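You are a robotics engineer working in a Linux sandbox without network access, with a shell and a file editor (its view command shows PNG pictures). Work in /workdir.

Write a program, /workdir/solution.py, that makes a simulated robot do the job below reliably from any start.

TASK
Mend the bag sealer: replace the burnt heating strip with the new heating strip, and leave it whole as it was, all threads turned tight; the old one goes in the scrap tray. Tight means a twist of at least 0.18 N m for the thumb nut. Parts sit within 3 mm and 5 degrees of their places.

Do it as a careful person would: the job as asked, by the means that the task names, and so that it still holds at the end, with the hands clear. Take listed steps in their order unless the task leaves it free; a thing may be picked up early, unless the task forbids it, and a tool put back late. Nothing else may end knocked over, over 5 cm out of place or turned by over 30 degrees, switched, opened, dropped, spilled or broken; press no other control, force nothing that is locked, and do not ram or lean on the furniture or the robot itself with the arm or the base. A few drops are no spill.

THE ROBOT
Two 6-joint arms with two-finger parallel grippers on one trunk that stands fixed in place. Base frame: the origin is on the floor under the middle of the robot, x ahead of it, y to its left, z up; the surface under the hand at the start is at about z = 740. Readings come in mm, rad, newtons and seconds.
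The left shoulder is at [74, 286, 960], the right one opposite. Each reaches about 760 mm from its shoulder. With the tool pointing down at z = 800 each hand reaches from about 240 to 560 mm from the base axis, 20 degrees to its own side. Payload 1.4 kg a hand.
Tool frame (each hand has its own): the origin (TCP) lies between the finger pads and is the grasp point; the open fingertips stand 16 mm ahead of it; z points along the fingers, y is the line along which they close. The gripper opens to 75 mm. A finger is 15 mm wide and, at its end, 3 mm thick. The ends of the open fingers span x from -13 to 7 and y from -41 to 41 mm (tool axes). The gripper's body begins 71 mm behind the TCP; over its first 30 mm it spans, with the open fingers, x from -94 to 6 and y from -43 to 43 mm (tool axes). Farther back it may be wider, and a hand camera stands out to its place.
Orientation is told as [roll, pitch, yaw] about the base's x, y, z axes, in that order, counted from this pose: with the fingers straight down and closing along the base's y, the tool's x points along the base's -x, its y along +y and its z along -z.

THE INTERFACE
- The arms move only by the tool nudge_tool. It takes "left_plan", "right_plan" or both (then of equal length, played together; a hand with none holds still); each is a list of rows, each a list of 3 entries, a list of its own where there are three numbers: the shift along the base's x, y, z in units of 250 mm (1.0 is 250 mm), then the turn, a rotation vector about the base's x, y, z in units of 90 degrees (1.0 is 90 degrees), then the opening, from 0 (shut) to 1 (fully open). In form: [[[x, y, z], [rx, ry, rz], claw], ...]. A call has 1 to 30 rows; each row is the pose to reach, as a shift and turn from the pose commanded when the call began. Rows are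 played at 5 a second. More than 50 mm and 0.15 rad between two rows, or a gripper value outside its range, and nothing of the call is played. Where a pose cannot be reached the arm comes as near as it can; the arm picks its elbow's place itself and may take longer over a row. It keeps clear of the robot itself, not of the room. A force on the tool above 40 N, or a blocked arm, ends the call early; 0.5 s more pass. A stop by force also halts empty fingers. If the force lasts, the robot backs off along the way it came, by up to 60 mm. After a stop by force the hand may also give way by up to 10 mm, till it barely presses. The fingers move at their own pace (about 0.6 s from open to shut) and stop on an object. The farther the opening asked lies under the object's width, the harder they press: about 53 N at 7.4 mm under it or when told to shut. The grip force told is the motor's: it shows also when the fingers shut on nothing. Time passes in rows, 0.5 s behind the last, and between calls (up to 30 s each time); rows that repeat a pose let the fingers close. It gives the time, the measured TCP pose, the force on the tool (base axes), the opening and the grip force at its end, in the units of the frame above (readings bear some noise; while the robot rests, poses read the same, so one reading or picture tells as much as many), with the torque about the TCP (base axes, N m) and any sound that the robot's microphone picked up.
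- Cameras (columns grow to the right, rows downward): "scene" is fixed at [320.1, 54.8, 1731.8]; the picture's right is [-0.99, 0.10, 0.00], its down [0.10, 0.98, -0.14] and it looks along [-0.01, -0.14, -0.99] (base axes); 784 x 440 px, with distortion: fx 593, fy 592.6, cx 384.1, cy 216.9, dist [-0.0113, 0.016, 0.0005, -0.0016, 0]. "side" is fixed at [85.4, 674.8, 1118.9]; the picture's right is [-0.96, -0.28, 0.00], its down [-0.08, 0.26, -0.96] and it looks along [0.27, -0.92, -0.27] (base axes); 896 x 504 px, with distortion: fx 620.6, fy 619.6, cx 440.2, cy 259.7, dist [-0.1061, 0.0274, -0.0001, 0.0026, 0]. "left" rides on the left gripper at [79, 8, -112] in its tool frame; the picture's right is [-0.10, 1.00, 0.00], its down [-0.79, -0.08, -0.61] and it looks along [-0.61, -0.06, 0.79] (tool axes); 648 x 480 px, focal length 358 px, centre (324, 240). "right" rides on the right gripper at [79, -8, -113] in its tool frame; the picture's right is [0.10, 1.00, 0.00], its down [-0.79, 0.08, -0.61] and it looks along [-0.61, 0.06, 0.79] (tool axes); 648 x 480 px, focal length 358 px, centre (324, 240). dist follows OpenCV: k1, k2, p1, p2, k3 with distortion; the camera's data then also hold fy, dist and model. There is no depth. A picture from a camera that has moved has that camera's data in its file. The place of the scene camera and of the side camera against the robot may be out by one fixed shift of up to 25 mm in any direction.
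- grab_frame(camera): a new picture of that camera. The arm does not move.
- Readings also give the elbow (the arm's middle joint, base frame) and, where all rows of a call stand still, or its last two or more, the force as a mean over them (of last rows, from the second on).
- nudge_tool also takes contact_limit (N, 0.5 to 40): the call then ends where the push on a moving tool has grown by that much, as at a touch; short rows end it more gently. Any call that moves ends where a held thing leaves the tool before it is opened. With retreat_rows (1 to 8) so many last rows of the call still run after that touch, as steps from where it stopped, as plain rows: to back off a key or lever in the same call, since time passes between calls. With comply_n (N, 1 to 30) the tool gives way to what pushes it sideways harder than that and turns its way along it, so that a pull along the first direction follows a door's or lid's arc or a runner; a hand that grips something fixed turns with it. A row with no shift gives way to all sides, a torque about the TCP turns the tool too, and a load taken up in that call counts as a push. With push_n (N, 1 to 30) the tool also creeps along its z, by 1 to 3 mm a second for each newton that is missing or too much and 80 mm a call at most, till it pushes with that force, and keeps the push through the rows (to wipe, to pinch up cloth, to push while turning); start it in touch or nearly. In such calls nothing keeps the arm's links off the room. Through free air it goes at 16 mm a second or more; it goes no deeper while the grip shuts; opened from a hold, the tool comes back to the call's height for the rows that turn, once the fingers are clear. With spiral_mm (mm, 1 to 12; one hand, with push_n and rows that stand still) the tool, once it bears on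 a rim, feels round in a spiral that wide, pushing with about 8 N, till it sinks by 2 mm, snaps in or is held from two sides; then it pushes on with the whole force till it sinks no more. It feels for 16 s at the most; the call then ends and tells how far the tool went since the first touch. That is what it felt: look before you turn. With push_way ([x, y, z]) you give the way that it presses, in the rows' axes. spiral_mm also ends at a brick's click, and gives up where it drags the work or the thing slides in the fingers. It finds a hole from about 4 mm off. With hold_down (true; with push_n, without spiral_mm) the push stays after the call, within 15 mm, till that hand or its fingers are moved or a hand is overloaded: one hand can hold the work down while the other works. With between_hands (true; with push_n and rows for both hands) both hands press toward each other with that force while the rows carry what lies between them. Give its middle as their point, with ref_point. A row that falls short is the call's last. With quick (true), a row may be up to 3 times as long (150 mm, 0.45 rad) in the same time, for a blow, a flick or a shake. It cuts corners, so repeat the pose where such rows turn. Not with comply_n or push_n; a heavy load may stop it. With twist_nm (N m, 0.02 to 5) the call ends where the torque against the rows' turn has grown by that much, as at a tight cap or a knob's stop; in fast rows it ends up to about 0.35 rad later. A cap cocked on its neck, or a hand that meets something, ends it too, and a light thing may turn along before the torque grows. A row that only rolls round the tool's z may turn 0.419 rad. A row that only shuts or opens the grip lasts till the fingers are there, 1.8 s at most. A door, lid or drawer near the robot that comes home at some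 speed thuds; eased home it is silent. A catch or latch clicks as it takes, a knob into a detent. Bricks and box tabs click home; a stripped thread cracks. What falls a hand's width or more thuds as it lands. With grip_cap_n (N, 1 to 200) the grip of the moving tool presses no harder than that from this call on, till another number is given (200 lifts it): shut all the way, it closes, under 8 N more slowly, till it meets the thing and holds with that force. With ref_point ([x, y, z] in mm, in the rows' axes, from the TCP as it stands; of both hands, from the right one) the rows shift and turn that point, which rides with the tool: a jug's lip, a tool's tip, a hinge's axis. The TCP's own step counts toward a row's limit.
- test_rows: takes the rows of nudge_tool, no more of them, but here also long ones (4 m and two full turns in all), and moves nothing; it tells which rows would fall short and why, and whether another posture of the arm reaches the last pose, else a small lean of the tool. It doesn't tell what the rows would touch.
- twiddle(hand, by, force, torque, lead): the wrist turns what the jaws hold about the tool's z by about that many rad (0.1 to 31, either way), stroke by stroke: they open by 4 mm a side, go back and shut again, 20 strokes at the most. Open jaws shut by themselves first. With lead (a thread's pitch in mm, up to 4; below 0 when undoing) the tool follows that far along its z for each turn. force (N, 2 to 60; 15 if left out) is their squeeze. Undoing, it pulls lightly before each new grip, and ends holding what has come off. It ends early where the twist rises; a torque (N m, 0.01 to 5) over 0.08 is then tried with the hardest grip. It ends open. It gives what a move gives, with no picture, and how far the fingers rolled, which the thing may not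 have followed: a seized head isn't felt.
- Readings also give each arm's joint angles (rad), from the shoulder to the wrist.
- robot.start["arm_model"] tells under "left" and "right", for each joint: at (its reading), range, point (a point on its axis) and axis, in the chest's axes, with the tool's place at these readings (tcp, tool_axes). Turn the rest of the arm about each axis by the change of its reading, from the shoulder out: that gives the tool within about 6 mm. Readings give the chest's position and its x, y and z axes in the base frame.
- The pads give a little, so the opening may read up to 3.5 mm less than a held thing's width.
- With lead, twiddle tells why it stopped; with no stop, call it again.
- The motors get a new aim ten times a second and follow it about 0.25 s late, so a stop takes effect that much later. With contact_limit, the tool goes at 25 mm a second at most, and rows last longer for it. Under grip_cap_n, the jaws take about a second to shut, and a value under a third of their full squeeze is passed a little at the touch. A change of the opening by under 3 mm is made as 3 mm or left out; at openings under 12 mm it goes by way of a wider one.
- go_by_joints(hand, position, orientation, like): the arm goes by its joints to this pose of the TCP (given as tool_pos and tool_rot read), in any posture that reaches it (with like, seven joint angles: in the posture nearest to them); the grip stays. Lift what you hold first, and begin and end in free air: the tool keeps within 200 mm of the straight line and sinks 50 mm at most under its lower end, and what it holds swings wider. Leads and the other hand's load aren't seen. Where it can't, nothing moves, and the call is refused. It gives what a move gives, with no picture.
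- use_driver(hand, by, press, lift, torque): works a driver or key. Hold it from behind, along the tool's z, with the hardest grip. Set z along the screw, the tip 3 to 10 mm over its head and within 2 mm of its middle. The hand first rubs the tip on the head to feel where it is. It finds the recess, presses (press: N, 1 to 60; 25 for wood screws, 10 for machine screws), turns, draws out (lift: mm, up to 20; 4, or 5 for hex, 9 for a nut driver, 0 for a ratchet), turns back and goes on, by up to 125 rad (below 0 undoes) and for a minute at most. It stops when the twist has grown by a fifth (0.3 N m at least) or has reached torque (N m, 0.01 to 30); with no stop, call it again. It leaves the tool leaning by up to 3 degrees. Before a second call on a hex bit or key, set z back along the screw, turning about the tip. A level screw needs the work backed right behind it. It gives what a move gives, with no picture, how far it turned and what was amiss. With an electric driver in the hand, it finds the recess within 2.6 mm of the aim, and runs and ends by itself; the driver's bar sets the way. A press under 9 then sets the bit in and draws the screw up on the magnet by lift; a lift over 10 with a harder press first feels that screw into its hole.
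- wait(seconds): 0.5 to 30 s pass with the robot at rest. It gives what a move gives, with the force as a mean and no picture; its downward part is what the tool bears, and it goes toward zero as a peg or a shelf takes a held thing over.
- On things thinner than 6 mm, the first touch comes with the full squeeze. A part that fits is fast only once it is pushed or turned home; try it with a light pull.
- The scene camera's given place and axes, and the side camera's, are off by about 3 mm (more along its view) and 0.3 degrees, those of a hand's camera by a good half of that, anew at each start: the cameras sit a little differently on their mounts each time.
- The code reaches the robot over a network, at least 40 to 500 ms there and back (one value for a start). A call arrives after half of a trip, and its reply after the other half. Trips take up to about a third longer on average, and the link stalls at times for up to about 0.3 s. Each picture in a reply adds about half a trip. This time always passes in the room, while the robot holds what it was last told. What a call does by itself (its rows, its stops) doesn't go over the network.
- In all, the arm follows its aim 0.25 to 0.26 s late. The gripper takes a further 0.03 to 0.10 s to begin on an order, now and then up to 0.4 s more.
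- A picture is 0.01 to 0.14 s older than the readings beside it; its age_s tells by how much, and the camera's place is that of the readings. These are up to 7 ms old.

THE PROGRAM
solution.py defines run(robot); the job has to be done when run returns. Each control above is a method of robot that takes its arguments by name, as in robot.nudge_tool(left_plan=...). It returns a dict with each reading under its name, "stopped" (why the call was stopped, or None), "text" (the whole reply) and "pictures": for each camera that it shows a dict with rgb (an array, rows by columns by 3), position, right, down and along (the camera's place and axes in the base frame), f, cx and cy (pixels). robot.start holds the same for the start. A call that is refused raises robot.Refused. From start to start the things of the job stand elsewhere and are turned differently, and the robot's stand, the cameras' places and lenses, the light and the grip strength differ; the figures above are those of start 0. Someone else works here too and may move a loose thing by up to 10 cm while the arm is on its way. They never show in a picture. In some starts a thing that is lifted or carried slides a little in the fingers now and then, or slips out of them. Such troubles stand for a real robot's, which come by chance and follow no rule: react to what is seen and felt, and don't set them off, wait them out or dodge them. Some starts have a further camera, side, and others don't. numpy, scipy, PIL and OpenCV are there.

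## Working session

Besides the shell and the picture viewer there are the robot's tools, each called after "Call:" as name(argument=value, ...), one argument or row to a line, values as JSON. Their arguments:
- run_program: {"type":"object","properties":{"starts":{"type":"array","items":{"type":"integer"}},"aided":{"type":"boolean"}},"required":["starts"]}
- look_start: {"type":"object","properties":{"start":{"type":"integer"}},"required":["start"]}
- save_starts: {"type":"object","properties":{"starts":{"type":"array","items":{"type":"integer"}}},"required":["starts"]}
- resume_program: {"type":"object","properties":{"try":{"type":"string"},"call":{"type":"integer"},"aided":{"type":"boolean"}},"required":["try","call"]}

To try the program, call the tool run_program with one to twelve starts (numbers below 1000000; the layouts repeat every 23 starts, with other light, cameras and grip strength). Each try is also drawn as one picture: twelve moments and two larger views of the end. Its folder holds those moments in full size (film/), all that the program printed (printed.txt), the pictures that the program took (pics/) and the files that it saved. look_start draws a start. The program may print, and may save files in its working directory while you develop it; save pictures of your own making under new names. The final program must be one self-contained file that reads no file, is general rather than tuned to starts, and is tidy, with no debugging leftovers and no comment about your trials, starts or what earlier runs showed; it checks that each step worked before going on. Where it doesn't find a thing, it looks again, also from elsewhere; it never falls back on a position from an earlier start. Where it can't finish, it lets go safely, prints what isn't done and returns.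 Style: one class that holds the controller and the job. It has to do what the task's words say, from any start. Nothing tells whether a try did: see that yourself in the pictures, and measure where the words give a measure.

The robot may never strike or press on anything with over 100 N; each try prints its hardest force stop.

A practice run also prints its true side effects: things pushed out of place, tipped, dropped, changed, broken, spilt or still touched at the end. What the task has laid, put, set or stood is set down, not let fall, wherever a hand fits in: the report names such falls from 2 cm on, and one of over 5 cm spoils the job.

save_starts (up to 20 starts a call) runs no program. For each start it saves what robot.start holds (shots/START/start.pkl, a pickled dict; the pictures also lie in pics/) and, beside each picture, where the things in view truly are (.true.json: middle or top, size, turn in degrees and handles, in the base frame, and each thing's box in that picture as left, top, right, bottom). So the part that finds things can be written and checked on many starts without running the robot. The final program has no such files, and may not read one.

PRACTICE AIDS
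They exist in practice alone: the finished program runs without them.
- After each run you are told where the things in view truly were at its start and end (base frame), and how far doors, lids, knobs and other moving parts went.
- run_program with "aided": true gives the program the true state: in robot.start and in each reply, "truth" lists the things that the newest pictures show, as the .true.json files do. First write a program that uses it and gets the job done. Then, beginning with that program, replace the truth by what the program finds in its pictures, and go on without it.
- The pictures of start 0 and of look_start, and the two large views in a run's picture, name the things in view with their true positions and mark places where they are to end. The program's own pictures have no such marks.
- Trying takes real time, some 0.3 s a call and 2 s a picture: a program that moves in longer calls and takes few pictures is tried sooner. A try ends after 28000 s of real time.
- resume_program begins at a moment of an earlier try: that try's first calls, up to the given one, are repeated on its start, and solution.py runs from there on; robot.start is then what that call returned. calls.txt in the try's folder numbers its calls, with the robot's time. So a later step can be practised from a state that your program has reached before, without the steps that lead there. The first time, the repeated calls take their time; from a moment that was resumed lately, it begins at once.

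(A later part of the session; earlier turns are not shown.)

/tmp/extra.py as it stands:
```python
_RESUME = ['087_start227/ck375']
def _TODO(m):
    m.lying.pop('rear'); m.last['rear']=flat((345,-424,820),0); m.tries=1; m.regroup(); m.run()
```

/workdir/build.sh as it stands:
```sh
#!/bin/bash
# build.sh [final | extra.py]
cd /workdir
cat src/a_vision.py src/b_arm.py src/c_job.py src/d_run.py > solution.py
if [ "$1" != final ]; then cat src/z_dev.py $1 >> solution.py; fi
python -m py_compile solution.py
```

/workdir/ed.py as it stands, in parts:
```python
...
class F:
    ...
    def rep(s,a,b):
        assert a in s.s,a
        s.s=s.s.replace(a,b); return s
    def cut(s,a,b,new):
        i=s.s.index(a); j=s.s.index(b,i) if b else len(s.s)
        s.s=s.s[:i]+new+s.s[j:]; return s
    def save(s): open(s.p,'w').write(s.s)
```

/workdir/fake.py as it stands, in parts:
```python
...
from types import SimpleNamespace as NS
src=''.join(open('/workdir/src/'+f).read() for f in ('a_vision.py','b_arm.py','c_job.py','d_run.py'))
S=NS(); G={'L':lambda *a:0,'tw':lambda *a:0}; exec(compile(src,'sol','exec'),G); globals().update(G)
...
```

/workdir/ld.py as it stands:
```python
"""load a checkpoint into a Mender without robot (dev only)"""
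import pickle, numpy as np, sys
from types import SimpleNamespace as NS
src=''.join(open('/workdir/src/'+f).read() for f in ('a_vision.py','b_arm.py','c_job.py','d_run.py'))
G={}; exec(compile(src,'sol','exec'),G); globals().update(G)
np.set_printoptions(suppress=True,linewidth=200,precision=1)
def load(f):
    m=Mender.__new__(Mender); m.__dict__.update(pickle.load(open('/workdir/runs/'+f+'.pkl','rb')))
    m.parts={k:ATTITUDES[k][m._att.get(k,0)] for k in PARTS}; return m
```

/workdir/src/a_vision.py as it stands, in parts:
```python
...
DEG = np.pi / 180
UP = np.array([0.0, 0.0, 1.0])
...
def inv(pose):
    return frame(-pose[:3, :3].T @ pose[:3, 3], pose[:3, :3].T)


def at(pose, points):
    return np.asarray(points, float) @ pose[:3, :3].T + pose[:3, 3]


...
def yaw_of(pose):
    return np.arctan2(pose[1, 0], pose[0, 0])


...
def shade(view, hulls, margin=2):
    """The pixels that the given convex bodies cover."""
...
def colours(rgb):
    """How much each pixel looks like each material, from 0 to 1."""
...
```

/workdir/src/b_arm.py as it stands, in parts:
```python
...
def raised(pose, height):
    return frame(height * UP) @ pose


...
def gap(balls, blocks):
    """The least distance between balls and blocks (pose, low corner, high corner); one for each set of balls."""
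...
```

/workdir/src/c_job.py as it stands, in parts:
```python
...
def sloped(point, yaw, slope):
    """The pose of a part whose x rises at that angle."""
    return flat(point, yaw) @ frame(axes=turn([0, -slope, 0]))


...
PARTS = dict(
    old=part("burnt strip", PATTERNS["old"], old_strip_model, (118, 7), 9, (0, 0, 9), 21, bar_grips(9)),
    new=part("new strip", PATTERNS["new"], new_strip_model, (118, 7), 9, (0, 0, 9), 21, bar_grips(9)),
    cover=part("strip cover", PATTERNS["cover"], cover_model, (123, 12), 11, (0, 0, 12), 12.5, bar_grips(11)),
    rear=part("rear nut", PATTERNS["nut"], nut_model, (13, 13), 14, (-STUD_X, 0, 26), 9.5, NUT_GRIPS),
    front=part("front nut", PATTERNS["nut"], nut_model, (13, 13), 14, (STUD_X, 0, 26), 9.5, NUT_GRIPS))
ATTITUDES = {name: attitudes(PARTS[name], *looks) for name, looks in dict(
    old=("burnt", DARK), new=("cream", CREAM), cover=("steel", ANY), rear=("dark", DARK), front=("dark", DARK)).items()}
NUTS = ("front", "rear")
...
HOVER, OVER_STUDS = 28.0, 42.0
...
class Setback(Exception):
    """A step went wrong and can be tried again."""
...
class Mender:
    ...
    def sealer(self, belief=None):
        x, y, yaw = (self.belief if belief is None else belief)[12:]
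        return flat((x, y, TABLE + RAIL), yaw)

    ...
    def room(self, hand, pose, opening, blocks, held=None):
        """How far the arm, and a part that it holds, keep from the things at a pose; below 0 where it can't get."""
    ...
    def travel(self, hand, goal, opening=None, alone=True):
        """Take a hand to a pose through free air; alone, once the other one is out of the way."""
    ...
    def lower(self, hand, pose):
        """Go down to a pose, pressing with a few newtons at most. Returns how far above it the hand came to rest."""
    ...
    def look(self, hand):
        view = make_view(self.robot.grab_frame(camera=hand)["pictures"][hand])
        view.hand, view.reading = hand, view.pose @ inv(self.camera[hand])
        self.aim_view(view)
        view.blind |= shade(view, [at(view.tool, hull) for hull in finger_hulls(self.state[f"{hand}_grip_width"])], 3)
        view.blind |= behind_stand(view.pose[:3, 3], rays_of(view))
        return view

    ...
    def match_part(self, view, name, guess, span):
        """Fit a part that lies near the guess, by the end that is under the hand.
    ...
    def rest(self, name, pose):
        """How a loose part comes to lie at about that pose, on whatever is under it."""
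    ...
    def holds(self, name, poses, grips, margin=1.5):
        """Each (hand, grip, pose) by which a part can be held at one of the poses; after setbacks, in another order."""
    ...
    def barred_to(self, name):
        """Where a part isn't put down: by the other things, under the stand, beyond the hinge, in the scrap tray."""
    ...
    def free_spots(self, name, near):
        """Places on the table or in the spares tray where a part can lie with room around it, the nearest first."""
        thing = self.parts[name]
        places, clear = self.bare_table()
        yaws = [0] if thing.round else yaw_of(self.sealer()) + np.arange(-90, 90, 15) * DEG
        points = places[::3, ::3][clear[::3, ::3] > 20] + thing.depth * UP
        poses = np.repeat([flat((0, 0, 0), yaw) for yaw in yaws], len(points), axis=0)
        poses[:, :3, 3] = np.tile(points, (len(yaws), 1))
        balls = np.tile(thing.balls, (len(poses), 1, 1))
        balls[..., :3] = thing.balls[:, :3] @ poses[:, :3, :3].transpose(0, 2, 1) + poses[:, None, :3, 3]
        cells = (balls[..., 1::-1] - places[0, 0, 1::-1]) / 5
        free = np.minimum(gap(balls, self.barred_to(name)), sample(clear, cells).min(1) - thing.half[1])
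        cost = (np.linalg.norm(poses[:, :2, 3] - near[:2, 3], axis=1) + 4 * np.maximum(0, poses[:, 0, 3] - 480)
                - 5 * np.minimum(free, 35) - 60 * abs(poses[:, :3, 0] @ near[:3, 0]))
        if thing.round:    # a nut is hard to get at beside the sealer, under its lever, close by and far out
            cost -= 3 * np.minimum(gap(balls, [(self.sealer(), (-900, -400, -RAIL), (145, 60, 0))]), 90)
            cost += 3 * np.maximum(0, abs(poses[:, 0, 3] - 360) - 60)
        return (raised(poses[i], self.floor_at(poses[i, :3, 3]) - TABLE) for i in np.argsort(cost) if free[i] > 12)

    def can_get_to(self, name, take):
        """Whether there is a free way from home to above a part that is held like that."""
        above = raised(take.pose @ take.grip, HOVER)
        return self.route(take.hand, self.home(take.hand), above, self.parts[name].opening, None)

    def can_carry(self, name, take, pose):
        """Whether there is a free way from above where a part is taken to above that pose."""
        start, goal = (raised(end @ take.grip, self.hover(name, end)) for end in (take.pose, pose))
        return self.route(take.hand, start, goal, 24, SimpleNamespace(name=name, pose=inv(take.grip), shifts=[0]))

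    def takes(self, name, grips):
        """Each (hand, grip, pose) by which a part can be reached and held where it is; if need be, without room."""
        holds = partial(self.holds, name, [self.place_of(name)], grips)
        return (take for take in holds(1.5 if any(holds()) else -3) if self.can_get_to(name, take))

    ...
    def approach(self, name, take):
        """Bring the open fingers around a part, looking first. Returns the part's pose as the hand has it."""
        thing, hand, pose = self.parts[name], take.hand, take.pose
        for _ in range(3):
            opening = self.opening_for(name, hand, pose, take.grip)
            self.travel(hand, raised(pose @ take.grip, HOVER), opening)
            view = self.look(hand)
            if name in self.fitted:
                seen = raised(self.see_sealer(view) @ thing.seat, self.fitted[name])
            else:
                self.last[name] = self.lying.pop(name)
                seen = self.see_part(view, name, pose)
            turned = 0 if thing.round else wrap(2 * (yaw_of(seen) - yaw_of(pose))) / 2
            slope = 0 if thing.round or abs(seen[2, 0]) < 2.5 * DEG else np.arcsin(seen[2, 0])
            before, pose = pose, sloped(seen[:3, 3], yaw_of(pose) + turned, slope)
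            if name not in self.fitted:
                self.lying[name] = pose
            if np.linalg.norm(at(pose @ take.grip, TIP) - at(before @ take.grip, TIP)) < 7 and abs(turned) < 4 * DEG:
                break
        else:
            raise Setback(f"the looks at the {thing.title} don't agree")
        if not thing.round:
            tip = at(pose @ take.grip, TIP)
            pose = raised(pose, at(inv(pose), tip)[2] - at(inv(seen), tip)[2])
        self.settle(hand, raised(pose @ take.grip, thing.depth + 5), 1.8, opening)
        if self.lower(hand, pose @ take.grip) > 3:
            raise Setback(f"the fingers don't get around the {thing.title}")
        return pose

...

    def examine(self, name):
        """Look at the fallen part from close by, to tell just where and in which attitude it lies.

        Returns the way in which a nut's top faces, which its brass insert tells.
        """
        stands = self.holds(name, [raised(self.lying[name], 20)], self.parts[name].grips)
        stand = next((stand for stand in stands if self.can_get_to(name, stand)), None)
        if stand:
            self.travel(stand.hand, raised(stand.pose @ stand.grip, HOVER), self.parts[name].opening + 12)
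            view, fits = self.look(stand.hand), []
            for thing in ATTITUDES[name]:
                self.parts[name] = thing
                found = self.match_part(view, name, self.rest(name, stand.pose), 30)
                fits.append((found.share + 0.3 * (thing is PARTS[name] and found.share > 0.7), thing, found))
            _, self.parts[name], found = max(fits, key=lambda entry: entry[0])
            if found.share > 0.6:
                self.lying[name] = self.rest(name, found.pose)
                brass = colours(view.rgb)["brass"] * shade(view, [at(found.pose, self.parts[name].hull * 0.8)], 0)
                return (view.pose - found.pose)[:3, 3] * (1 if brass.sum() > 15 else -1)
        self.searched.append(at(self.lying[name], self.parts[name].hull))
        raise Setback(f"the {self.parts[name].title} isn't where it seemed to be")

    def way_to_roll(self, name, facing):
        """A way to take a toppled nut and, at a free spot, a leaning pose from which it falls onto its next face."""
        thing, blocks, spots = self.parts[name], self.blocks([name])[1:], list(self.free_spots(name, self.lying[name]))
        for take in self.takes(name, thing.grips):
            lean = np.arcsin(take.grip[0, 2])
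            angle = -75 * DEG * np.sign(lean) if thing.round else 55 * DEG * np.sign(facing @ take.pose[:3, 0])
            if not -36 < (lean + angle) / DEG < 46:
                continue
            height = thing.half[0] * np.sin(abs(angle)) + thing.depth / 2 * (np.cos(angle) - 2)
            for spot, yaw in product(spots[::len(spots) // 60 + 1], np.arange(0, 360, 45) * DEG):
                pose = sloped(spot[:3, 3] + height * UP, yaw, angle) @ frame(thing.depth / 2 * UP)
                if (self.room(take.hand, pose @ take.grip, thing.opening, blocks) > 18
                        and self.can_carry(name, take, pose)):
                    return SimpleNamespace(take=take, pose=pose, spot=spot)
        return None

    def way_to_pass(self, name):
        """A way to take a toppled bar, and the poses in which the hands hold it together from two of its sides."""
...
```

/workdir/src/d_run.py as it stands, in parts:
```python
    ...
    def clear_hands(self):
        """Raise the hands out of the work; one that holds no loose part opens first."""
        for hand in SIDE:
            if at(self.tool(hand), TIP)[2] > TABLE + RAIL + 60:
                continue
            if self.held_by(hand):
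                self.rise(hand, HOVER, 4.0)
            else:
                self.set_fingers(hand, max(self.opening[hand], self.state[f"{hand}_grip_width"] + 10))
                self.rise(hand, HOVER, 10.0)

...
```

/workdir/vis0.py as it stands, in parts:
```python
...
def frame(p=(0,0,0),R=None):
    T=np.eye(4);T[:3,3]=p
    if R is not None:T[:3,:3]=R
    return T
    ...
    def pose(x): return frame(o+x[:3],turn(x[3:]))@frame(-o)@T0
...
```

View /workdir/v/a.png

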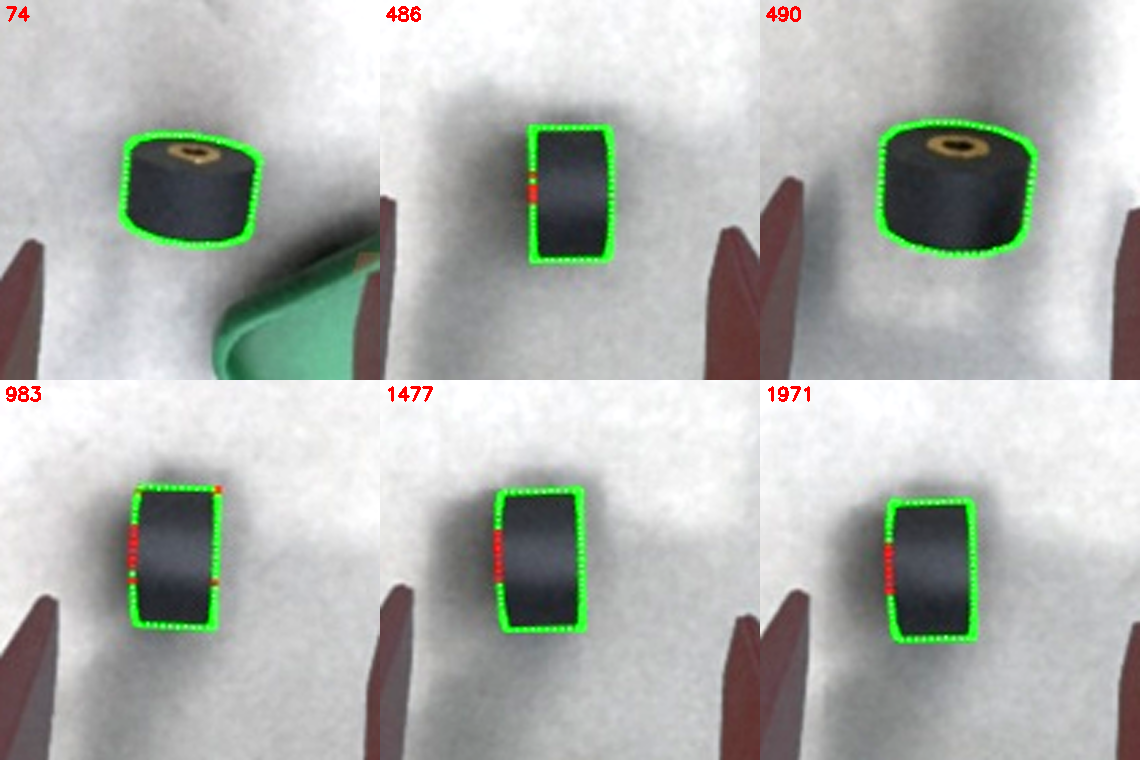

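```bash
cd /workdir && sed -n '3036,3130p' runs/088_start227/log.txt | grep -v "locate" | cut -c1-250; cat runs/088_start227/printed.txt | tail -8; grep "shift" runs/088_start227/log.txt | tail -1 | cut -c1-700
```

```text
2349.4 #1359    roll ('right', '[ 325.8 -614.3  764.7] [-180.    25.  -130.7]', '[ 322.5 -612.5  760.6] [   0.   55. -135.]') cpu 1.3
2349.4 #1359 > approach rear
2355.8 #1360   nudge r n19 d[-11.4  -8.1 -11.8] r[  0.2 -37.8  95. ]  -> [333.4, -616.1, 796.6] F[-1.3, 1.9, -0.4] M[0.01, -0.01, 0.01] w49.0 0N 
2357.2 #1362   nudge r n2 d[1.6 2.6 1.2] r[-0.2  0.2 -1.8]  -> [332.9, -614.3, 794.1] F[0.4, 0.5, -0.5] M[-0.02, -0.01, -0.01] w49.0 0N 
2358.1 #1363   nudge r n2 d[0.8 0.3 1. ] r[-0.3  0.  -0.4]  -> [334.2, -613.9, 796.0] F[-0.6, -0.7, -0.1] M[-0.05, -0.02, 0.01] w49.0 0N 
2360.5 #1364   nudge r n9 d[  0.4   0.  -31.2] r[ 0.2 -0.1  0.2] {'contact_limit': 15} -> [336.3, -615.1, 768.8] F[-0.8, -0.2, -0.8] M[-0.01, 0.03, -0.01] w49.0 0N 
2361.5 #1365   nudge r n2 d[ 0.  -0.  -3.7] r[-0.  0.  0.] {'contact_limit': 15} -> [336.2, -614.9, 765.2] F[-0.1, 0.5, -0.1] M[0.0, 0.0, -0.02] w49.0 0N 
2362.9 #1366   nudge r n3 d[ 0. -0. -0.] r[-0.  0. -0.]  -> [336.2, -614.3, 764.3] F[1.0, -0.9, 0.9] M[0.01, -0.03, 0.0] w24.2 56N 
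2362.9 #1366 > lift
2365.3 #1367   nudge r n9 d[ 1.1 -0.5 31.4] r[-0.4 -0.5 -0.1]  -> [336.4, -613.4, 791.1] F[0.8, -0.5, -0.5] M[-0.01, 0.0, 0.02] w24.2 56N 
2365.3 #1367 CHECKPOINT lift 1367
2365.3 #1367 > put
2370.7 #1368   nudge r n22 d[-16.8 431.8 152.9] r[ -8.7  23.3 -32.5]  -> [321.9, -183.0, 946.1] F[0.4, 0.2, -0.2] M[-0.02, -0.01, -0.01] w24.2 56N 
2375.7 #1369   nudge r n22 d[  12.6 -432.4  -74.8] r[  31.3   22.4 -144. ]  -> [332.6, -615.4, 873.6] F[0.4, -0.2, -0.1] M[-0.03, 0.01, -0.02] w24.2 56N 
2377.1 #1370   nudge r n4 d[  2.1  -0.4 -85.6] r[ 0.6 -0.2  0.1]  -> [334.0, -616.3, 788.6] F[-0.2, -0.7, 0.1] M[0.04, 0.03, 0.01] w24.2 56N 
2378.3 #1371   nudge r n3 d[  0.7   0.4 -14.7] r[0.3 0.1 0.1]  -> [333.9, -615.4, 773.3] F[0.0, 0.0, -0.4] M[0.01, 0.03, 0.0] w24.2 56N 
2379.9 #1372   nudge r n5 d[  0.4  -0.3 -14.8] r[-0.2  0.   0.2] {'contact_limit': 15} -> [335.0, -615.5, 759.8] F[-0.8, 0.4, 1.2] M[0.0, -0.03, 0.01] w24.2 56N 
2380.9 #1373   nudge r n2 d[0.3 0.4 1. ] r[ 0.1 -0.  -0.1]  -> [335.0, -615.5, 759.9] F[-0.7, 0.7, 0.0] M[0.02, -0.01, 0.0] w24.2 56N 
2382.2 #1374   nudge r n3 d[ 0. -0. -0.] r[-0.  0.  0.]  -> [335.3, -616.2, 759.6] F[-0.2, 0.0, 0.5] M[0.02, -0.01, 0.0] w37.3 0N 
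2383.6 #1375   nudge r n4 d[ 0.3 -0.7 28.1] r[-0.1 -0.1  0. ]  -> [335.2, -613.8, 783.4] F[-1.5, 2.3, -0.7] M[-0.01, -0.06, -0.02] w37.3 0N 
2383.6 #1375 CHECKPOINT put 1375
2383.6 #1375 CHECKPOINT recover 1375
2383.6 #1375 > recover
2383.6 #1375 > drag_out rear
2383.6 #1375 > way_to_hook rear
2383.6 #1375 > examine rear
2390.3 #1376   nudge r n22 d[ -5.9 318.8  35.9] r[-45.6  -3.6 108.6]  -> [330.0, -297.2, 822.2] F[1.3, 0.1, -0.2] M[0.01, 0.01, -0.05] w49.3 0N 
2392.9 #1377   nudge r n10 d[  13.4 -305.1   -8.6] r[ 3.2 20.3 48.6]  -> [344.5, -601.3, 815.7] F[-0.5, 0.7, -0.9] M[-0.02, 0.0, -0.03] w49.3 0N 
2392.9 #1378    EXAMINED rear (13, 13) 14.0  [ 323.9 -613.   754. ] [ 0.   0.  27.5]
2392.9 #1378 > way_to_roll rear
2392.9 #1378    roll ('right', '[ 331.6 -611.6  756.4] [-180.   -30.  -169.9]', '[ 323.2 -605.   756.2] [  0. -75.   0.]') cpu 4.13
2392.9 #1378 > approach rear
2404.8 #1379   nudge r n22 d[-104.3   97.2   18.2] r[ -16.4  -14.  -157.3]  -> [240.1, -504.6, 831.8] F[0.0, -0.8, 0.6] M[0.01, 0.0, 0.0] w49.3 0N 
2409.8 #1380   nudge r n22 d[ 86.  -87.5 -42.4] r[ 33.3  20.2 114.7]  -> [326.7, -591.9, 790.6] F[-1.2, 1.5, 1.4] M[0.01, -0.03, -0.03] w49.3 0N 
2411.2 #1381   nudge r n4 d[ 13.8 -16.7  -7.1] r[ 5.9  3.2 20.8]  -> [339.8, -609.0, 783.6] F[-0.2, 0.2, -0.4] M[0.0, -0.03, 0.0] w49.3 0N 
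2412.4 #1383   nudge r n2 d[ 1.8 -0.3 -9.1] r[ 0.1 -0.   0.2]  -> [340.8, -609.5, 775.3] F[0.7, 0.7, -0.3] M[-0.01, -0.03, -0.01] w49.3 0N 
2414.2 #1384   nudge r n6 d[  0.5   0.2 -19.5] r[-0.2 -0.2 -0.1] {'contact_limit': 15} -> [341.4, -610.1, 761.1] F[0.1, 0.3, 2.1] M[-0.07, -0.04, 0.02] w49.2 0N 
2415.3 #1385   nudge r n3 d[-0.   0.  -5.8] r[-0.  0. -0.] {'contact_limit': 15} -> [341.4, -610.2, 760.4] F[-2.7, 3.1, 4.5] M[-0.1, -0.06, 0.0] w49.2 0N 
2416.3 #1386   nudge r n2 d[-0.   0.  -2.3] r[-0.  0. -0.] {'contact_limit': 15} -> [341.5, -610.2, 760.5] F[-1.1, 1.3, 4.0] M[-0.08, -0.05, -0.01] w49.2 0N 
2416.3 #1386 !! SETBACK approach the fingers don't get around the rear nut
2416.3 #1386 > regroup
2416.3 #1386 > regroup
2417.7 #1387   nudge r n3 d[ 0.  0. -0.] r[-0. -0.  0.]  -> [340.6, -608.5, 760.6] F[-0.2, 1.6, 3.8] M[-0.07, 0.0, 0.01] w59.2 0N 
2419.5 #1388   nudge r n6 d[-1.4  0.7 41.4] r[-0.3  1.   0.7]  -> [340.5, -607.8, 786.1] F[-1.1, 0.5, 0.0] M[0.02, 0.0, -0.03] w59.2 0N 
2419.5 #1389 > find_things
2419.5 #1389 !! SETBACK find_things no free way for the right hand
2419.5 #1389 > regroup
2419.5 #1389 > regroup
2424.3 #1390   nudge r n3 d[ 0.  0. -0.] r[-0. -0.  0.]  -> [340.7, -607.6, 786.3] F[-1.0, 0.0, 0.0] M[0.01, 0.02, -0.01] w69.2 0N 
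2425.7 #1391   nudge r n4 d[ 0.1  0.4 27.7] r[ 0.  -0.   0.1]  -> [338.0, -605.3, 809.1] F[0.8, -0.4, -0.6] M[-0.01, -0.03, 0.0] w69.2 0N 
2425.7 #1392 > find_things
2425.7 #1392 !! SETBACK find_things no free way for the right hand
2425.7 #1392 > regroup
2425.7 #1392 > regroup
2425.7 #1393 !! SETBACK regroup the right arm refused a move: 1.056 is not a number from 0 to 1
2425.7 #1393 > regroup
2425.7 #1393 > regroup
2425.7 #1394 !! SETBACK regroup the right arm refused a move: 1.056 is not a number from 0 to 1
2425.7 #1394 > regroup
2425.7 #1394 > regroup
2425.7 #1395 !! SETBACK regroup the right arm refused a move: 1.056 is not a number from 0 to 1
2425.7 #1395 > regroup
2425.7 #1395 > regroup
2425.7 #1396 !! SETBACK regroup the right arm refused a move: 1.056 is not a number from 0 to 1
2425.7 #1396 > regroup
2425.7 #1396 > regroup
2425.7 #1397 !! SETBACK regroup the right arm refused a move: 1.056 is not a number from 0 to 1
2425.7 #1397 > regroup
2425.7 #1397 > regroup
2425.7 #1398 !! SETBACK regroup the right arm refused a move: 1.056 is not a number from 0 to 1
2425.7 #1398 > regroup
2425.7 #1398 > regroup
2425.7 #1399 !! SETBACK regroup the right arm refused a move: 1.056 is not a number from 0 to 1
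2425.7 #1399 > regroup
2425.7 #1399 > regroup
2425.7 #1400 !! SETBACK regroup the right arm refused a move: 1.056 is not a number from 0 to 1
Setback: the right arm refused a move: 1.056 is not a number from 0 to 1.
Setback: the right arm refused a move: 1.056 is not a number from 0 to 1.
Setback: the right arm refused a move: 1.056 is not a number from 0 to 1.
Setback: the right arm refused a move: 1.056 is not a number from 0 to 1.
Setback: the right arm refused a move: 1.056 is not a number from 0 to 1.
Setback: the right arm refused a move: 1.056 is not a number from 0 to 1.
Not done: pick up the rear nut; screw the rear nut on.
cpu 356
2278.6 #1314    shift [ 1.69 -5.57  6.7   0.    0.   -1.07] mount [ 0.87  0.82 -1.32] [ 1.59 -2.55 -0.1 ] {'spares': '[ 348. -232.  744.] [ 0.  0. 78.]', 'scrap': '[432. 172. 744.] [  0.   0. 162.]', 'old': '[446.5 169.1 753. ] [ -0.    0.  -18.9]', 'rear': '[ 327.3 -606.4  754. ] [   0.    0. -180.]'}
```

```bash
cd /workdir && cp -r src src_bak18 && cat > fix9.py <<'E'
from ed import F
F('d_run.py').rep('''max(self.opening[hand], self.state[f"{hand}_grip_width"] + 10))''',
                  '''max(self.opening[hand], min(self.state[f"{hand}_grip_width"] + 10, 40)))''').save()
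f=F('c_job.py')
f.rep('''        if self.lower(hand, pose @ take.grip) > 3:
''','''        if self.lower(hand, pose @ take.grip) > (3 if thing is PARTS[name] else 0.4 * thing.depth):
''')
f.cut('''    def examine(self, name):''','''    def way_to_roll(''','''    def examine(self, name):
        """Look at the fallen part from close by, to tell just where and in which attitude it lies.

        Returns the way in which a nut's top faces. Its brass insert tells that, seen along its axis.
        """
        for _ in range(3):
            stands = self.holds(name, [raised(self.lying[name], 20)], self.parts[name].grips)
            stand = next((stand for stand in stands if self.can_get_to(name, stand)), None)
            if not stand:
                break
            self.travel(stand.hand, raised(stand.pose @ stand.grip, HOVER), self.parts[name].opening + 12)
            view, fits = self.look(stand.hand), []
            for thing in ATTITUDES[name]:
                self.parts[name] = thing
                found = self.match_part(view, name, self.rest(name, stand.pose), 30)
                fits.append((found.share + 0.3 * (thing is PARTS[name] and found.share > 0.7), thing, found))
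            _, self.parts[name], found = max(fits, key=lambda entry: entry[0])
            if found.share < 0.6:
                break
            self.lying[name], eye = self.rest(name, found.pose), at(inv(found.pose), view.pose[:3, 3])
            if name not in NUTS or self.parts[name].round or abs(eye[0]) > 25:
                brass = colours(view.rgb)["brass"] * shade(view, [at(found.pose, self.parts[name].hull * 0.8)], 0)
                return (view.pose - found.pose)[:3, 3] * (1 if brass.sum() > 15 else -1)
        self.searched.append(at(self.lying[name], self.parts[name].hull))
        raise Setback(f"the {self.parts[name].title} isn't where it seemed to be")

''')
f.save()
E
cat ed.py; python3 fix9.py; sed -n '/    def examine/,/    def way_to_pass/p' src/c_job.py; cat fakeall.sh; sed -n 1,60p fake.py
```

```text
"""tiny edit helpers (dev only)"""
class F:
    def __init__(s,p): s.p='/workdir/src/'+p; s.s=open(s.p).read()
    def rep(s,a,b):
        assert a in s.s,a
        s.s=s.s.replace(a,b); return s
    def cut(s,a,b,new):
        i=s.s.index(a); j=s.s.index(b,i) if b else len(s.s)
        s.s=s.s[:i]+new+s.s[j:]; return s
    def save(s): open(s.p,'w').write(s.s)
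    def examine(self, name):
        """Look at the fallen part from close by, to tell just where and in which attitude it lies.

        Returns the way in which a nut's top faces. Its brass insert tells that, seen along its axis.
        """
        for _ in range(3):
            stands = self.holds(name, [raised(self.lying[name], 20)], self.parts[name].grips)
            stand = next((stand for stand in stands if self.can_get_to(name, stand)), None)
            if not stand:
                break
            self.travel(stand.hand, raised(stand.pose @ stand.grip, HOVER), self.parts[name].opening + 12)
            view, fits = self.look(stand.hand), []
            for thing in ATTITUDES[name]:
                self.parts[name] = thing
                found = self.match_part(view, name, self.rest(name, stand.pose), 30)
                fits.append((found.share + 0.3 * (thing is PARTS[name] and found.share > 0.7), thing, found))
            _, self.parts[name], found = max(fits, key=lambda entry: entry[0])
            if found.share < 0.6:
                break
            self.lying[name], eye = self.rest(name, found.pose), at(inv(found.pose), view.pose[:3, 3])
            if name not in NUTS or self.parts[name].round or abs(eye[0]) > 25:
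                brass = colours(view.rgb)["brass"] * shade(view, [at(found.pose, self.parts[name].hull * 0.8)], 0)
                return (view.pose - found.pose)[:3, 3] * (1 if brass.sum() > 15 else -1)
        self.searched.append(at(self.lying[name], self.parts[name].hull))
        raise Setback(f"the {self.parts[name].title} isn't where it seemed to be")

    def way_to_roll(self, name, facing):
        """A way to take a toppled nut and, at a free spot, a leaning pose from which it falls onto its next face."""
        thing, blocks, spots = self.parts[name], self.blocks([name])[1:], list(self.free_spots(name, self.lying[name]))
        for take in self.takes(name, thing.grips):
            lean = np.arcsin(take.grip[0, 2])
            angle = -75 * DEG * np.sign(lean) if thing.round else 55 * DEG * np.sign(facing @ take.pose[:3, 0])
            if not -36 < (lean + angle) / DEG < 46:
                continue
            height = thing.half[0] * np.sin(abs(angle)) + thing.depth / 2 * (np.cos(angle) - 2)
            for spot, yaw in product(spots[::len(spots) // 60 + 1], np.arange(0, 360, 45) * DEG):
                pose = sloped(spot[:3, 3] + height * UP, yaw, angle) @ frame(thing.depth / 2 * UP)
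                if (self.room(take.hand, pose @ take.grip, thing.opening, blocks) > 18
                        and self.can_carry(name, take, pose)):
                    return SimpleNamespace(take=take, pose=pose, spot=spot)
        return None

    def way_to_pass(self, name):
for i in "0 1 2 3 4 5 6 7 8 9 10" "11 12 13 14 15 16 17 18 19 20 21 22"; do python fake.py $i > /tmp/f_${i%% *}.txt 2>&1 & done; wait; cat /tmp/f_0.txt /tmp/f_11.txt | grep -v "is mended" | uniq -c | cut -c5-250
"""Dry run of the planning with a kinematic stand-in for the robot (dev only)."""
import sys, pickle, json, glob, time, numpy as np
from types import SimpleNamespace as NS
src=''.join(open('/workdir/src/'+f).read() for f in ('a_vision.py','b_arm.py','c_job.py','d_run.py'))
S=NS(); G={'L':lambda *a:0,'tw':lambda *a:0}; exec(compile(src,'sol','exec'),G); globals().update(G)
def truth(s):
    d={}
    for f in glob.glob(f'/workdir/shots/{s}/**/*.true.json',recursive=True):
        for t in json.load(open(f))['things']:
            if 'centre' in t: d.setdefault(t['name'],t)
    return d
class Fake(Mender):
    def __init__(self,s):
        st=pickle.load(open(f'/workdir/shots/{s}/start.pkl','rb')); self.now={}
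        self.state=st
        self.now={h:Mender.reading(self,h) for h in SIDE}
        Mender.__init__(self,NS(start=st,grab_frame=self.grab)); self.T=truth(s); self.notes=[]; self.rows=0
    def reading(self,h): return self.now[h]
    def play(self,hand,poses,openings=None,touching=False,**o):
        openings=np.broadcast_to(self.opening[hand] if openings is None else openings,len(poses)); self.opening[hand]=float(openings[-1])
        for p in poses:
            if linkage(hand,p)[2]<-8: self.notes.append('LIMIT%.0f'%linkage(hand,p)[2]); break
        lf=self.T.get('bag sealer leaflet',dict(centre=(2000,0),yaw=-90,size=(0,0))); Q=flat((*lf['centre'][:2],740),np.radians(lf['yaw'])); Q=Q@flat((0,0,0),np.pi*(Q[0,1]<0))
        blk=[(Q@frame((0,-lf['size'][1]/2,0),turn([-28*DEG,0,0])),(-210,0,0),(210,20,300))]
        self.leaf=min(getattr(self,'leaf',999),min(gap(arm_balls(hand,p,30),blk) for p in poses[::2]+poses[-1:]))
        o=arm_balls(OTHER[hand],self.now[OTHER[hand]],75)
        for p in poses[::2]+poses[-1:] if self.surveyed and 'new' in self.lying|self.fitted else []:
            a=arm_balls(hand,p,40); self.apart=min(self.apart,(np.linalg.norm(a[:,None,:3]-o[None,:,:3],axis=2)-a[:,None,3]-o[None,:,3]).min())
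        self.now[hand]=self.sent[hand]=poses[-1]; self.rows+=len(poses)+3.5
        self.state=dict(self.state); self.state[hand+'_finger_force']=0; self.state[f'{hand}_grip_width']=max(self.opening[hand],self.width)
    width=24; apart=999
    def grasp(self,name,hand,pose): self.width=2*PARTS[name].half[1]-1; Mender.grasp(self,name,hand,pose); self.width=24; self.notes.append(f'{name}:{hand[0]}{np.degrees(np.arccos(-self.tool(hand)[2,2])):.0f}')
    def check_grip(self): pass
    def drag_out(self,name):
        for _ in range(3):
            hook=self.way_to_hook(name,SIDE)
            if not hook or self.tries%3==2 and any(self.takes(name,self.parts[name].grips)): break
            self.set_fingers(hook.hand,0); self.travel(hook.hand,frame((HOVER,0,HOVER))@hook.tool); self.lying[name]=frame((hook.far+1,0,0))@self.lying[name]; self.notes.append('drag'); self.go_home()
    def glance(self): pass
    def other_views(self,moving): return []
    def shut_on(self,thing,hand): self.set_fingers(hand,0); return True
    def look(self,hand): return Mender.look(self,hand) if sys._getframe(1).f_code.co_name in ('look_over','<listcomp>') else None
    def see_sealer(self,v,span=8): return self.sealer()
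    def see_part(self,v,name,guess): return guess
    def see_held(self,v): return True
    def comes_off(self,name,hand,pose):
        if 'old' in self.fitted: self.hold(name,hand,pose); del self.fitted[name]; return True
    def moment(self,hand): return 1.0*any(self.fitted.get(n)==0 and n not in self.tight for n in NUTS)
    def check_seat(self,*a): pass
    def is_seated(self,*a): return True
    def tray_moved(self,n): return False
    def find_things(self): self.go_home()
    def plan_turning(self,name):
        p=Mender.plan_turning(self,name); 0; return p
    def put(self,pose,tray=None): self.notes.append('->(%.0f,%.0f)'%(*pose[:2,3],)); Mender.put(self,pose)
    def grab(self,camera):
        p=dict(self.robot.start['pictures'][camera]); p['rgb']=np.full_like(p['rgb'],150)
        if camera!='scene':
            T=self.now[camera]@self.camera[camera]; p.update(position=T[:3,3],right=T[:3,0],down=T[:3,1],along=T[:3,2])
        return dict(pictures={camera:p})
```

```bash
cd /workdir && bash fakeall.sh > /tmp/before.txt 2>&1; cat > fix10.py <<'E'
from ed import F
f=F('c_job.py')
f.rep('''        for _ in range(3):
            stands = self.holds(name, [raised(self.lying[name], 20)], self.parts[name].grips)
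''','''        for _ in range(3):
            grips = [grip for grip in self.parts[name].grips if grip[0, 2] > -0.3]    # the others look straight down
            stands = self.holds(name, [raised(self.lying[name], 20)], grips)
''')
f.rep('''        """A way to take a toppled nut and, at a free spot, a leaning pose from which it falls onto its next face."""
        thing, blocks, spots = self.parts[name], self.blocks([name])[1:], list(self.free_spots(name, self.lying[name]))
''','''        """A way to take a toppled nut and, at a free spot, a leaning pose from which it falls onto its next face."""
        thing, blocks, here = self.parts[name], self.blocks([name])[1:], self.lying[name]
        spots = list(self.free_spots(name, here))
        spots = [here] * int(gap(np.r_[here[:3, 3], 13][None], self.barred_to(name)) > 25) + spots[::len(spots) // 90 + 1]
''')
f.rep('''product(spots[::len(spots) // 60 + 1], np.arange(0, 360, 45) * DEG):''','''product(spots, yaw_of(take.pose) + np.array([0, 30, -30, 60, -60, 100, -100, 180]) * DEG):''')
f.rep('''            cost += 3 * np.maximum(0, abs(poses[:, 0, 3] - 360) - 60)
''','''            cost += 3 * np.maximum(0, abs(poses[:, 0, 3] - 360) - 60)
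            cost += 3 * np.maximum(0, -200 - at(inv(self.sealer()), poses[:, :3, 3])[:, 0])
''')
f.save()
E
python3 fix10.py; bash fakeall.sh > /tmp/after.txt 2>&1; diff /tmp/before.txt /tmp/after.txt | cut -c1-230; awk 'length>120' src/[a-d]*.py; cut -c1-200 /tmp/after.txt | head -30
```

```text
2,6c2,6
<   1 1 ok ->(330,145) ->(300,-290) cover:r0 ->(390,85) old:l20 ->(383,282) new:r0 cover:r0 front:l15 rear:r0 t711 cpu10 leaf102 apart242
<   1 2 ok ->(420,145) ->(300,-290) cover:r0 ->(345,-50) old:l10 ->(366,228) new:r0 cover:r0 front:l15 rear:r10 t714 cpu10 leaf103 apart242
<   1 3 ok ->(360,100) ->(285,-260) cover:r0 ->(300,-410) old:r0 ->(375,-80) old:l0 ->(377,194) new:r0 cover:r0 front:l20 rear:r10 t751 cpu12 leaf102 apart174
<   1 4 ok ->(300,160) ->(300,-260) cover:r0 ->(345,-20) old:l0 ->(344,268) new:r0 cover:r0 front:l15 rear:r0 t708 cpu11 leaf999 apart263
<   1 5 ok ->(300,175) ->(300,-275) cover:r0 ->(345,-35) old:l0 ->(391,277) new:r0 cover:r0 front:l15 rear:r10 t714 cpu10 leaf97 apart261
---
>   1 1 ok ->(330,145) ->(300,-200) cover:r0 ->(390,85) old:l20 ->(383,282) new:r0 cover:r0 front:l15 rear:r0 t704 cpu10 leaf102 apart242
>   1 2 ok ->(420,145) ->(330,-245) cover:r0 ->(345,-50) old:l10 ->(366,228) new:r0 cover:r0 front:l15 rear:r10 t713 cpu10 leaf103 apart242
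>   1 3 ok ->(360,100) ->(285,-260) cover:r0 ->(300,-410) old:r0 ->(375,-80) old:l0 ->(377,194) new:r0 cover:r0 front:l20 rear:r10 t751 cpu13 leaf102 apart174
>   1 4 ok ->(300,160) ->(300,-260) cover:r0 ->(345,-20) old:l0 ->(344,268) new:r0 cover:r0 front:l15 rear:r0 t708 cpu12 leaf999 apart263
>   1 5 ok ->(300,175) ->(330,-215) cover:r0 ->(345,-35) old:l0 ->(391,277) new:r0 cover:r0 front:l15 rear:r10 t715 cpu11 leaf97 apart261
11c11
<   1 10 ok ->(315,-35) ->(300,-365) cover:r0 ->(405,55) old:r0 ->(390,-260) old:r30 ->(396,159) new:r0 cover:r0 front:r15 rear:r15 t718 cpu14 leaf999 apart93
---
>   1 10 ok ->(315,-35) ->(300,-350) cover:r0 ->(405,55) old:r0 ->(390,-260) old:r30 ->(396,159) new:r0 cover:r0 front:r15 rear:r15 t718 cpu14 leaf999 apart93
15,18c15,18
<   1 14 ok ->(375,145) ->(315,-275) cover:r0 ->(225,-215) old:r0 ->(450,25) old:l0 ->(406,271) new:r0 cover:r0 front:l35 rear:r0 t761 cpu12 leaf999 apart153
<   1 15 ok ->(330,-5) ->(240,-380) cover:r0 ->(420,70) old:r0 ->(348,146) new:r0 cover:r0 front:r15 rear:r10 t712 cpu11 leaf134 apart150
<   1 16 ok ->(345,250) ->(345,-335) cover:r0 ->(345,-140) old:r0 ->(338,145) new:r0 cover:r0 front:l15 rear:r15 t683 cpu10 leaf100 apart141
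<   1 17 ok ->(420,370) ->(315,-200) cover:r0 ->(285,-290) old:l0 ->(461,255) new:r0 cover:r0 front:l15 rear:r10 t737 cpu18 leaf999 apart278
---
>   1 14 ok ->(375,145) ->(405,55) cover:r0 ->(225,-215) old:r0 ->(465,40) old:l0 ->(406,271) new:r0 cover:r0 front:l35 rear:r0 t759 cpu13 leaf999 apart178
>   1 15 ok ->(330,-5) ->(255,25) cover:r0 ->(420,70) old:r0 ->(348,146) new:r0 cover:r0 front:r15 rear:r10 t700 cpu11 leaf134 apart150
>   1 16 ok ->(345,250) ->(345,-335) cover:r0 ->(345,-140) old:r0 ->(338,145) new:r0 cover:r0 front:l15 rear:r15 t683 cpu11 leaf100 apart141
>   1 17 ok ->(420,370) ->(315,-200) cover:r0 ->(285,-290) old:l0 ->(461,255) new:r0 cover:r0 front:l15 rear:r10 t737 cpu19 leaf999 apart278
21,23c21,23
<   1 20 ok ->(390,85) ->(300,-440) cover:r0 ->(240,-200) old:r0 ->(405,10) old:l0 ->(433,180) new:r0 cover:r0 front:r30 rear:r15 t738 cpu12 leaf999 apart213
<   1 21 ok ->(420,250) ->(375,-275) cover:r0 ->(375,-80) old:r0 ->(347,146) new:r0 cover:r0 front:l15 rear:r10 t704 cpu9 leaf71 apart141
<   1 22 ok ->(315,85) ->(315,-380) cover:r0 ->(330,-200) old:r0 ->(390,85) old:l0 ->(338,276) new:r0 cover:r0 front:l15 rear:r10 t754 cpu13 leaf82 apart194
---
>   1 20 ok ->(390,85) ->(420,-320) cover:r0 ->(240,-200) old:r0 ->(405,10) old:l0 ->(433,180) new:r0 cover:r0 front:r30 rear:r15 t742 cpu12 leaf999 apart213
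>   1 21 ok ->(420,250) ->(375,-275) cover:r0 ->(375,-80) old:r0 ->(347,146) new:r0 cover:r0 front:l15 rear:r10 t704 cpu10 leaf71 apart141
>   1 22 ok ->(315,85) ->(300,145) cover:r0 ->(330,-200) old:r0 ->(390,85) old:l0 ->(338,276) new:r0 cover:r0 front:l15 rear:r10 t751 cpu13 leaf82 apart129
        spots = [here] * int(gap(np.r_[here[:3, 3], 13][None], self.barred_to(name)) > 25) + spots[::len(spots) // 90 + 1]
  1 0 ok ->(315,10) ->(300,-50) cover:r0 ->(375,-95) old:r0 ->(326,146) new:r0 cover:r0 front:l25 rear:r10 t722 cpu10 leaf100 apart130
  1 1 ok ->(330,145) ->(300,-200) cover:r0 ->(390,85) old:l20 ->(383,282) new:r0 cover:r0 front:l15 rear:r0 t704 cpu10 leaf102 apart242
  1 2 ok ->(420,145) ->(330,-245) cover:r0 ->(345,-50) old:l10 ->(366,228) new:r0 cover:r0 front:l15 rear:r10 t713 cpu10 leaf103 apart242
  1 3 ok ->(360,100) ->(285,-260) cover:r0 ->(300,-410) old:r0 ->(375,-80) old:l0 ->(377,194) new:r0 cover:r0 front:l20 rear:r10 t751 cpu13 leaf102 apart174
  1 4 ok ->(300,160) ->(300,-260) cover:r0 ->(345,-20) old:l0 ->(344,268) new:r0 cover:r0 front:l15 rear:r0 t708 cpu12 leaf999 apart263
  1 5 ok ->(300,175) ->(330,-215) cover:r0 ->(345,-35) old:l0 ->(391,277) new:r0 cover:r0 front:l15 rear:r10 t715 cpu11 leaf97 apart261
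  1 6 ok ->(375,40) ->(375,-50) cover:r0 ->(240,190) old:r0 ->(300,-125) old:l0 ->(438,143) new:r0 cover:r0 front:l25 rear:r0 t741 cpu14 leaf138 apart93
  1 7 ok ->(345,25) ->(330,-50) cover:r0 ->(375,-95) old:r0 ->(364,136) new:r0 cover:r0 front:r15 rear:r0 t681 cpu9 leaf88 apart165
  1 8 ok ->(390,175) ->(330,-245) cover:r0 ->(405,-230) old:l10 ->(383,276) new:r0 cover:r0 front:l15 rear:r15 t715 cpu15 leaf999 apart256
  1 9 ok drag new:l15 ->(270,-155) ->(405,250) ->(300,-35) cover:r0 ->(375,55) old:r0 ->(326,144) new:r0 cover:r0 front:l15 rear:r10 t746 cpu12 leaf105 apart78
  1 10 ok ->(315,-35) ->(300,-350) cover:r0 ->(405,55) old:r0 ->(390,-260) old:r30 ->(396,159) new:r0 cover:r0 front:r15 rear:r15 t718 cpu14 leaf999 apart93
  1 11 ok ->(300,85) ->(345,-320) cover:r0 ->(330,-125) old:l10 ->(361,200) new:r0 cover:r0 front:l15 rear:r15 t691 cpu11 leaf107 apart198
  1 12 ok ->(315,70) ->(330,-5) cover:r0 ->(525,-110) old:r0 ->(319,157) new:r0 cover:r0 front:l15 rear:r0 t688 cpu16 leaf46 apart119
  1 13 ok ->(300,85) ->(360,-290) cover:r0 ->(360,-95) old:l20 ->(385,193) new:r0 cover:r0 front:l15 rear:r15 t702 cpu10 leaf94 apart235
  1 14 ok ->(375,145) ->(405,55) cover:r0 ->(225,-215) old:r0 ->(465,40) old:l0 ->(406,271) new:r0 cover:r0 front:l35 rear:r0 t759 cpu13 leaf999 apart178
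  1 15 ok ->(330,-5) ->(255,25) cover:r0 ->(420,70) old:r0 ->(348,146) new:r0 cover:r0 front:r15 rear:r10 t700 cpu11 leaf134 apart150
  1 16 ok ->(345,250) ->(345,-335) cover:r0 ->(345,-140) old:r0 ->(338,145) new:r0 cover:r0 front:l15 rear:r15 t683 cpu11 leaf100 apart141
  1 17 ok ->(420,370) ->(315,-200) cover:r0 ->(285,-290) old:l0 ->(461,255) new:r0 cover:r0 front:l15 rear:r10 t737 cpu19 leaf999 apart278
  1 18 ok ->(375,40) ->(300,-350) cover:r0 ->(345,-185) old:r0 ->(336,150) new:r0 cover:r0 front:r15 rear:r15 t693 cpu11 leaf999 apart134
  1 19 ok ->(345,10) ->(315,-380) cover:r0 ->(360,-200) old:r0 ->(361,126) new:r0 cover:r0 front:r15 rear:r10 t710 cpu10 leaf99 apart166
  1 20 ok ->(390,85) ->(420,-320) cover:r0 ->(240,-200) old:r0 ->(405,10) old:l0 ->(433,180) new:r0 cover:r0 front:r30 rear:r15 t742 cpu12 leaf999 apart213
  1 21 ok ->(420,250) ->(375,-275) cover:r0 ->(375,-80) old:r0 ->(347,146) new:r0 cover:r0 front:l15 rear:r10 t704 cpu10 leaf71 apart141
  1 22 ok ->(315,85) ->(300,145) cover:r0 ->(330,-200) old:r0 ->(390,85) old:l0 ->(338,276) new:r0 cover:r0 front:l15 rear:r10 t751 cpu13 leaf82 apart129
```

```bash
cd /workdir && cat > fix11.py <<'E'
from ed import F
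f=F('c_job.py')
f.rep('''            cost += 3 * np.maximum(0, -200 - at(inv(self.sealer()), poses[:, :3, 3])[:, 0])
''','''        if name == self.stray:    # turning it over takes room, which the lever leaves little of
            cost += 3 * np.maximum(0, -280 - at(inv(self.sealer()), poses[:, :3, 3])[:, 0])
''')
f.cut('''    def way_to_roll(self, name, facing):''','''    def way_to_pass(''','''    def way_to_roll(self, name, facing):
        """A way to take a toppled nut and, at a free spot, a leaning pose from which it falls onto its next face."""
        thing, blocks, here = self.parts[name], self.blocks([name])[1:], self.lying[name]
        spots = list(self.free_spots(name, here))
        spots = spots[::len(spots) // 90 + 1]
        if gap(np.array([(*here[:3, 3], thing.half[1])]), self.barred_to(name)) > 25:
            spots.insert(0, here)
        for take in self.takes(name, thing.grips):
            lean = np.arcsin(take.grip[0, 2])
            angle = -75 * DEG * np.sign(lean) if thing.round else 55 * DEG * np.sign(facing @ take.pose[:3, 0])
            if not -36 < (lean + angle) / DEG < 46:
                continue
            height = thing.half[0] * np.sin(abs(angle)) + thing.depth / 2 * (np.cos(angle) - 2)
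            for spot, yaw in product(spots, yaw_of(take.pose) + np.array([0, 40, -40, 80, -80, 130, -130, 180]) * DEG):
                pose = sloped(spot[:3, 3] + height * UP, yaw, angle) @ frame(thing.depth / 2 * UP)
                if (self.room(take.hand, pose @ take.grip, thing.opening, blocks) > 18
                        and self.can_carry(name, take, pose)):
                    return SimpleNamespace(take=take, pose=pose, spot=spot)
        return None

''')
f.save()
E
python3 fix11.py; awk 'length>120' src/[a-d]*.py; cat res.sh; cat > t57.py <<'E'
from ld import *
import glob
m=load('087_start227/ck375')
print({k:v[:3,3] for k,v in m.lying.items()}, m.belief[12:]/(1,1,DEG), m.stray, m.fitted)
E
python3 t57.py; ls runs | tail -30; ls runs/087_start226/*.pkl
```

```text
#!/bin/bash
# res.sh "'015_start4/ck149', ..." 'python body using m'   -> builds solution.py for resume_program
cd /workdir
{ echo "_RESUME = [$1]"; echo "def _TODO(m):"; echo "$2" | sed 's/^/    /'; } > /tmp/extra.py
./build.sh /tmp/extra.py
{'spares': array([ 348., -232.,  744.]), 'scrap': array([432., 172., 744.]), 'old': array([445.7, 169.7, 753. ]), 'rear': array([ 338.8, -400.4,  766. ])} [ 530.6 -168.2   87.5] rear {'new': 0.0, 'cover': 0.0, 'front': np.float64(0.28888888888889014)}
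082_start46308
082_start46331
082_start46354
083_start46193
083_start46285
083_start46354
083_start46377
083_start46400
083_start46423
084_start46193
084_start46285
084_start46354
084_start46377
084_start46400
084_start46423
085_start46285
086_start46285
087_start226
087_start227
087_start228
087_start229
087_start230
087_start231
087_start232
087_start233
087_start234
087_start235
087_start236
087_start239
088_start227
runs/087_start226/ck127.pkl
runs/087_start226/ck133.pkl
runs/087_start226/ck140.pkl
runs/087_start226/ck146.pkl
runs/087_start226/ck156.pkl
runs/087_start226/ck162.pkl
runs/087_start226/ck182.pkl
runs/087_start226/ck189.pkl
runs/087_start226/ck211.pkl
runs/087_start226/ck218.pkl
runs/087_start226/ck22.pkl
runs/087_start226/ck227.pkl
runs/087_start226/ck270.pkl
runs/087_start226/ck276.pkl
runs/087_start226/ck285.pkl
runs/087_start226/ck342.pkl
runs/087_start226/ck69.pkl
```

```bash
cd /workdir && ./res.sh "'087_start227/ck375'" "m.lying.pop('rear'); m.last['rear']=flat((345,-424,820),0); m.tries=1; m.regroup(); m.run()"
```

```text
(no output)
```

Call:
resume_program(
  try="087_start227",
  call=375,
)

```text
start 227: the program ran to its end; ended at 1414 s after 431 calls; force stops 0; side effects: sealer nut on the floor; picture: runs/089_start227/film.png
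truly, at the start (base frame, mm): bag sealer middle [531.0, -188.0, 803.0], turned -92.0 degrees; new heating strip middle [345.0, -244.0, 748.0], turned 82.0 degrees; strip cover middle [536.0, -160.0, 823.0], turned -92.0 degrees; thumb nut middle [540.0, -52.0, 836.0], turned -92.0 degrees; thumb nut middle [532.0, -268.0, 836.0], turned -92.0 degrees; burnt heating strip middle [536.0, -160.0, 821.0], turned -92.0 degrees; scrap tray top [433.0, 180.0, 744.0], turned 162.0 degrees; spares tray middle [350.0, -227.0, 748.0], turned -102.0 degrees; sealer arm middle [525.0, -462.0, 958.0], turned to 140.0 degrees (shut 0.0, open 140.0); scrap tray middle [433.0, 180.0, 748.0], turned 162.0 degrees
truly, at the end (base frame, mm): bag sealer middle [530.0, -188.0, 803.0], turned -92.0 degrees; new heating strip middle [534.0, -160.0, 821.0], turned 88.0 degrees; strip cover middle [536.0, -160.0, 823.0], turned -92.0 degrees; thumb nut middle [538.0, -52.0, 836.0], turned -110.0 degrees; thumb nut middle [1019.0, -289.0, 13.0], turned -158.0 degrees; burnt heating strip middle [445.0, 179.0, 748.0], turned 162.0 degrees; scrap tray top [433.0, 180.0, 744.0], turned 162.0 degrees; spares tray middle [351.0, -225.0, 748.0], turned -101.0 degrees; sealer arm middle [526.0, -462.0, 958.0], turned to 140.0 degrees (shut 0.0, open 140.0); scrap tray middle [433.0, 180.0, 748.0], turned 162.0 degrees
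truly, parts that move: sealer arm turns from 0 (shut) to 140 (open) degrees: 140 at the start, 140 to 140 on the way, 140 at the end
resume 087_start227/ck375.pkl 0.8
Setback: the right arm was stopped on its way.
Setback: the rear nut isn't where it seemed to be.
Setback: the fingers missed the nut.
Setback: the fingers missed the nut.
Setback: the fingers missed the nut.
Setback: the fingers missed the nut.
Setback: the fingers missed the nut.
Setback: the fingers missed the nut.
Setback: the fingers missed the nut.
Setback: the fingers missed the nut.
Setback: the fingers missed the nut.
Not done: screw the rear nut on.
cpu 129
```

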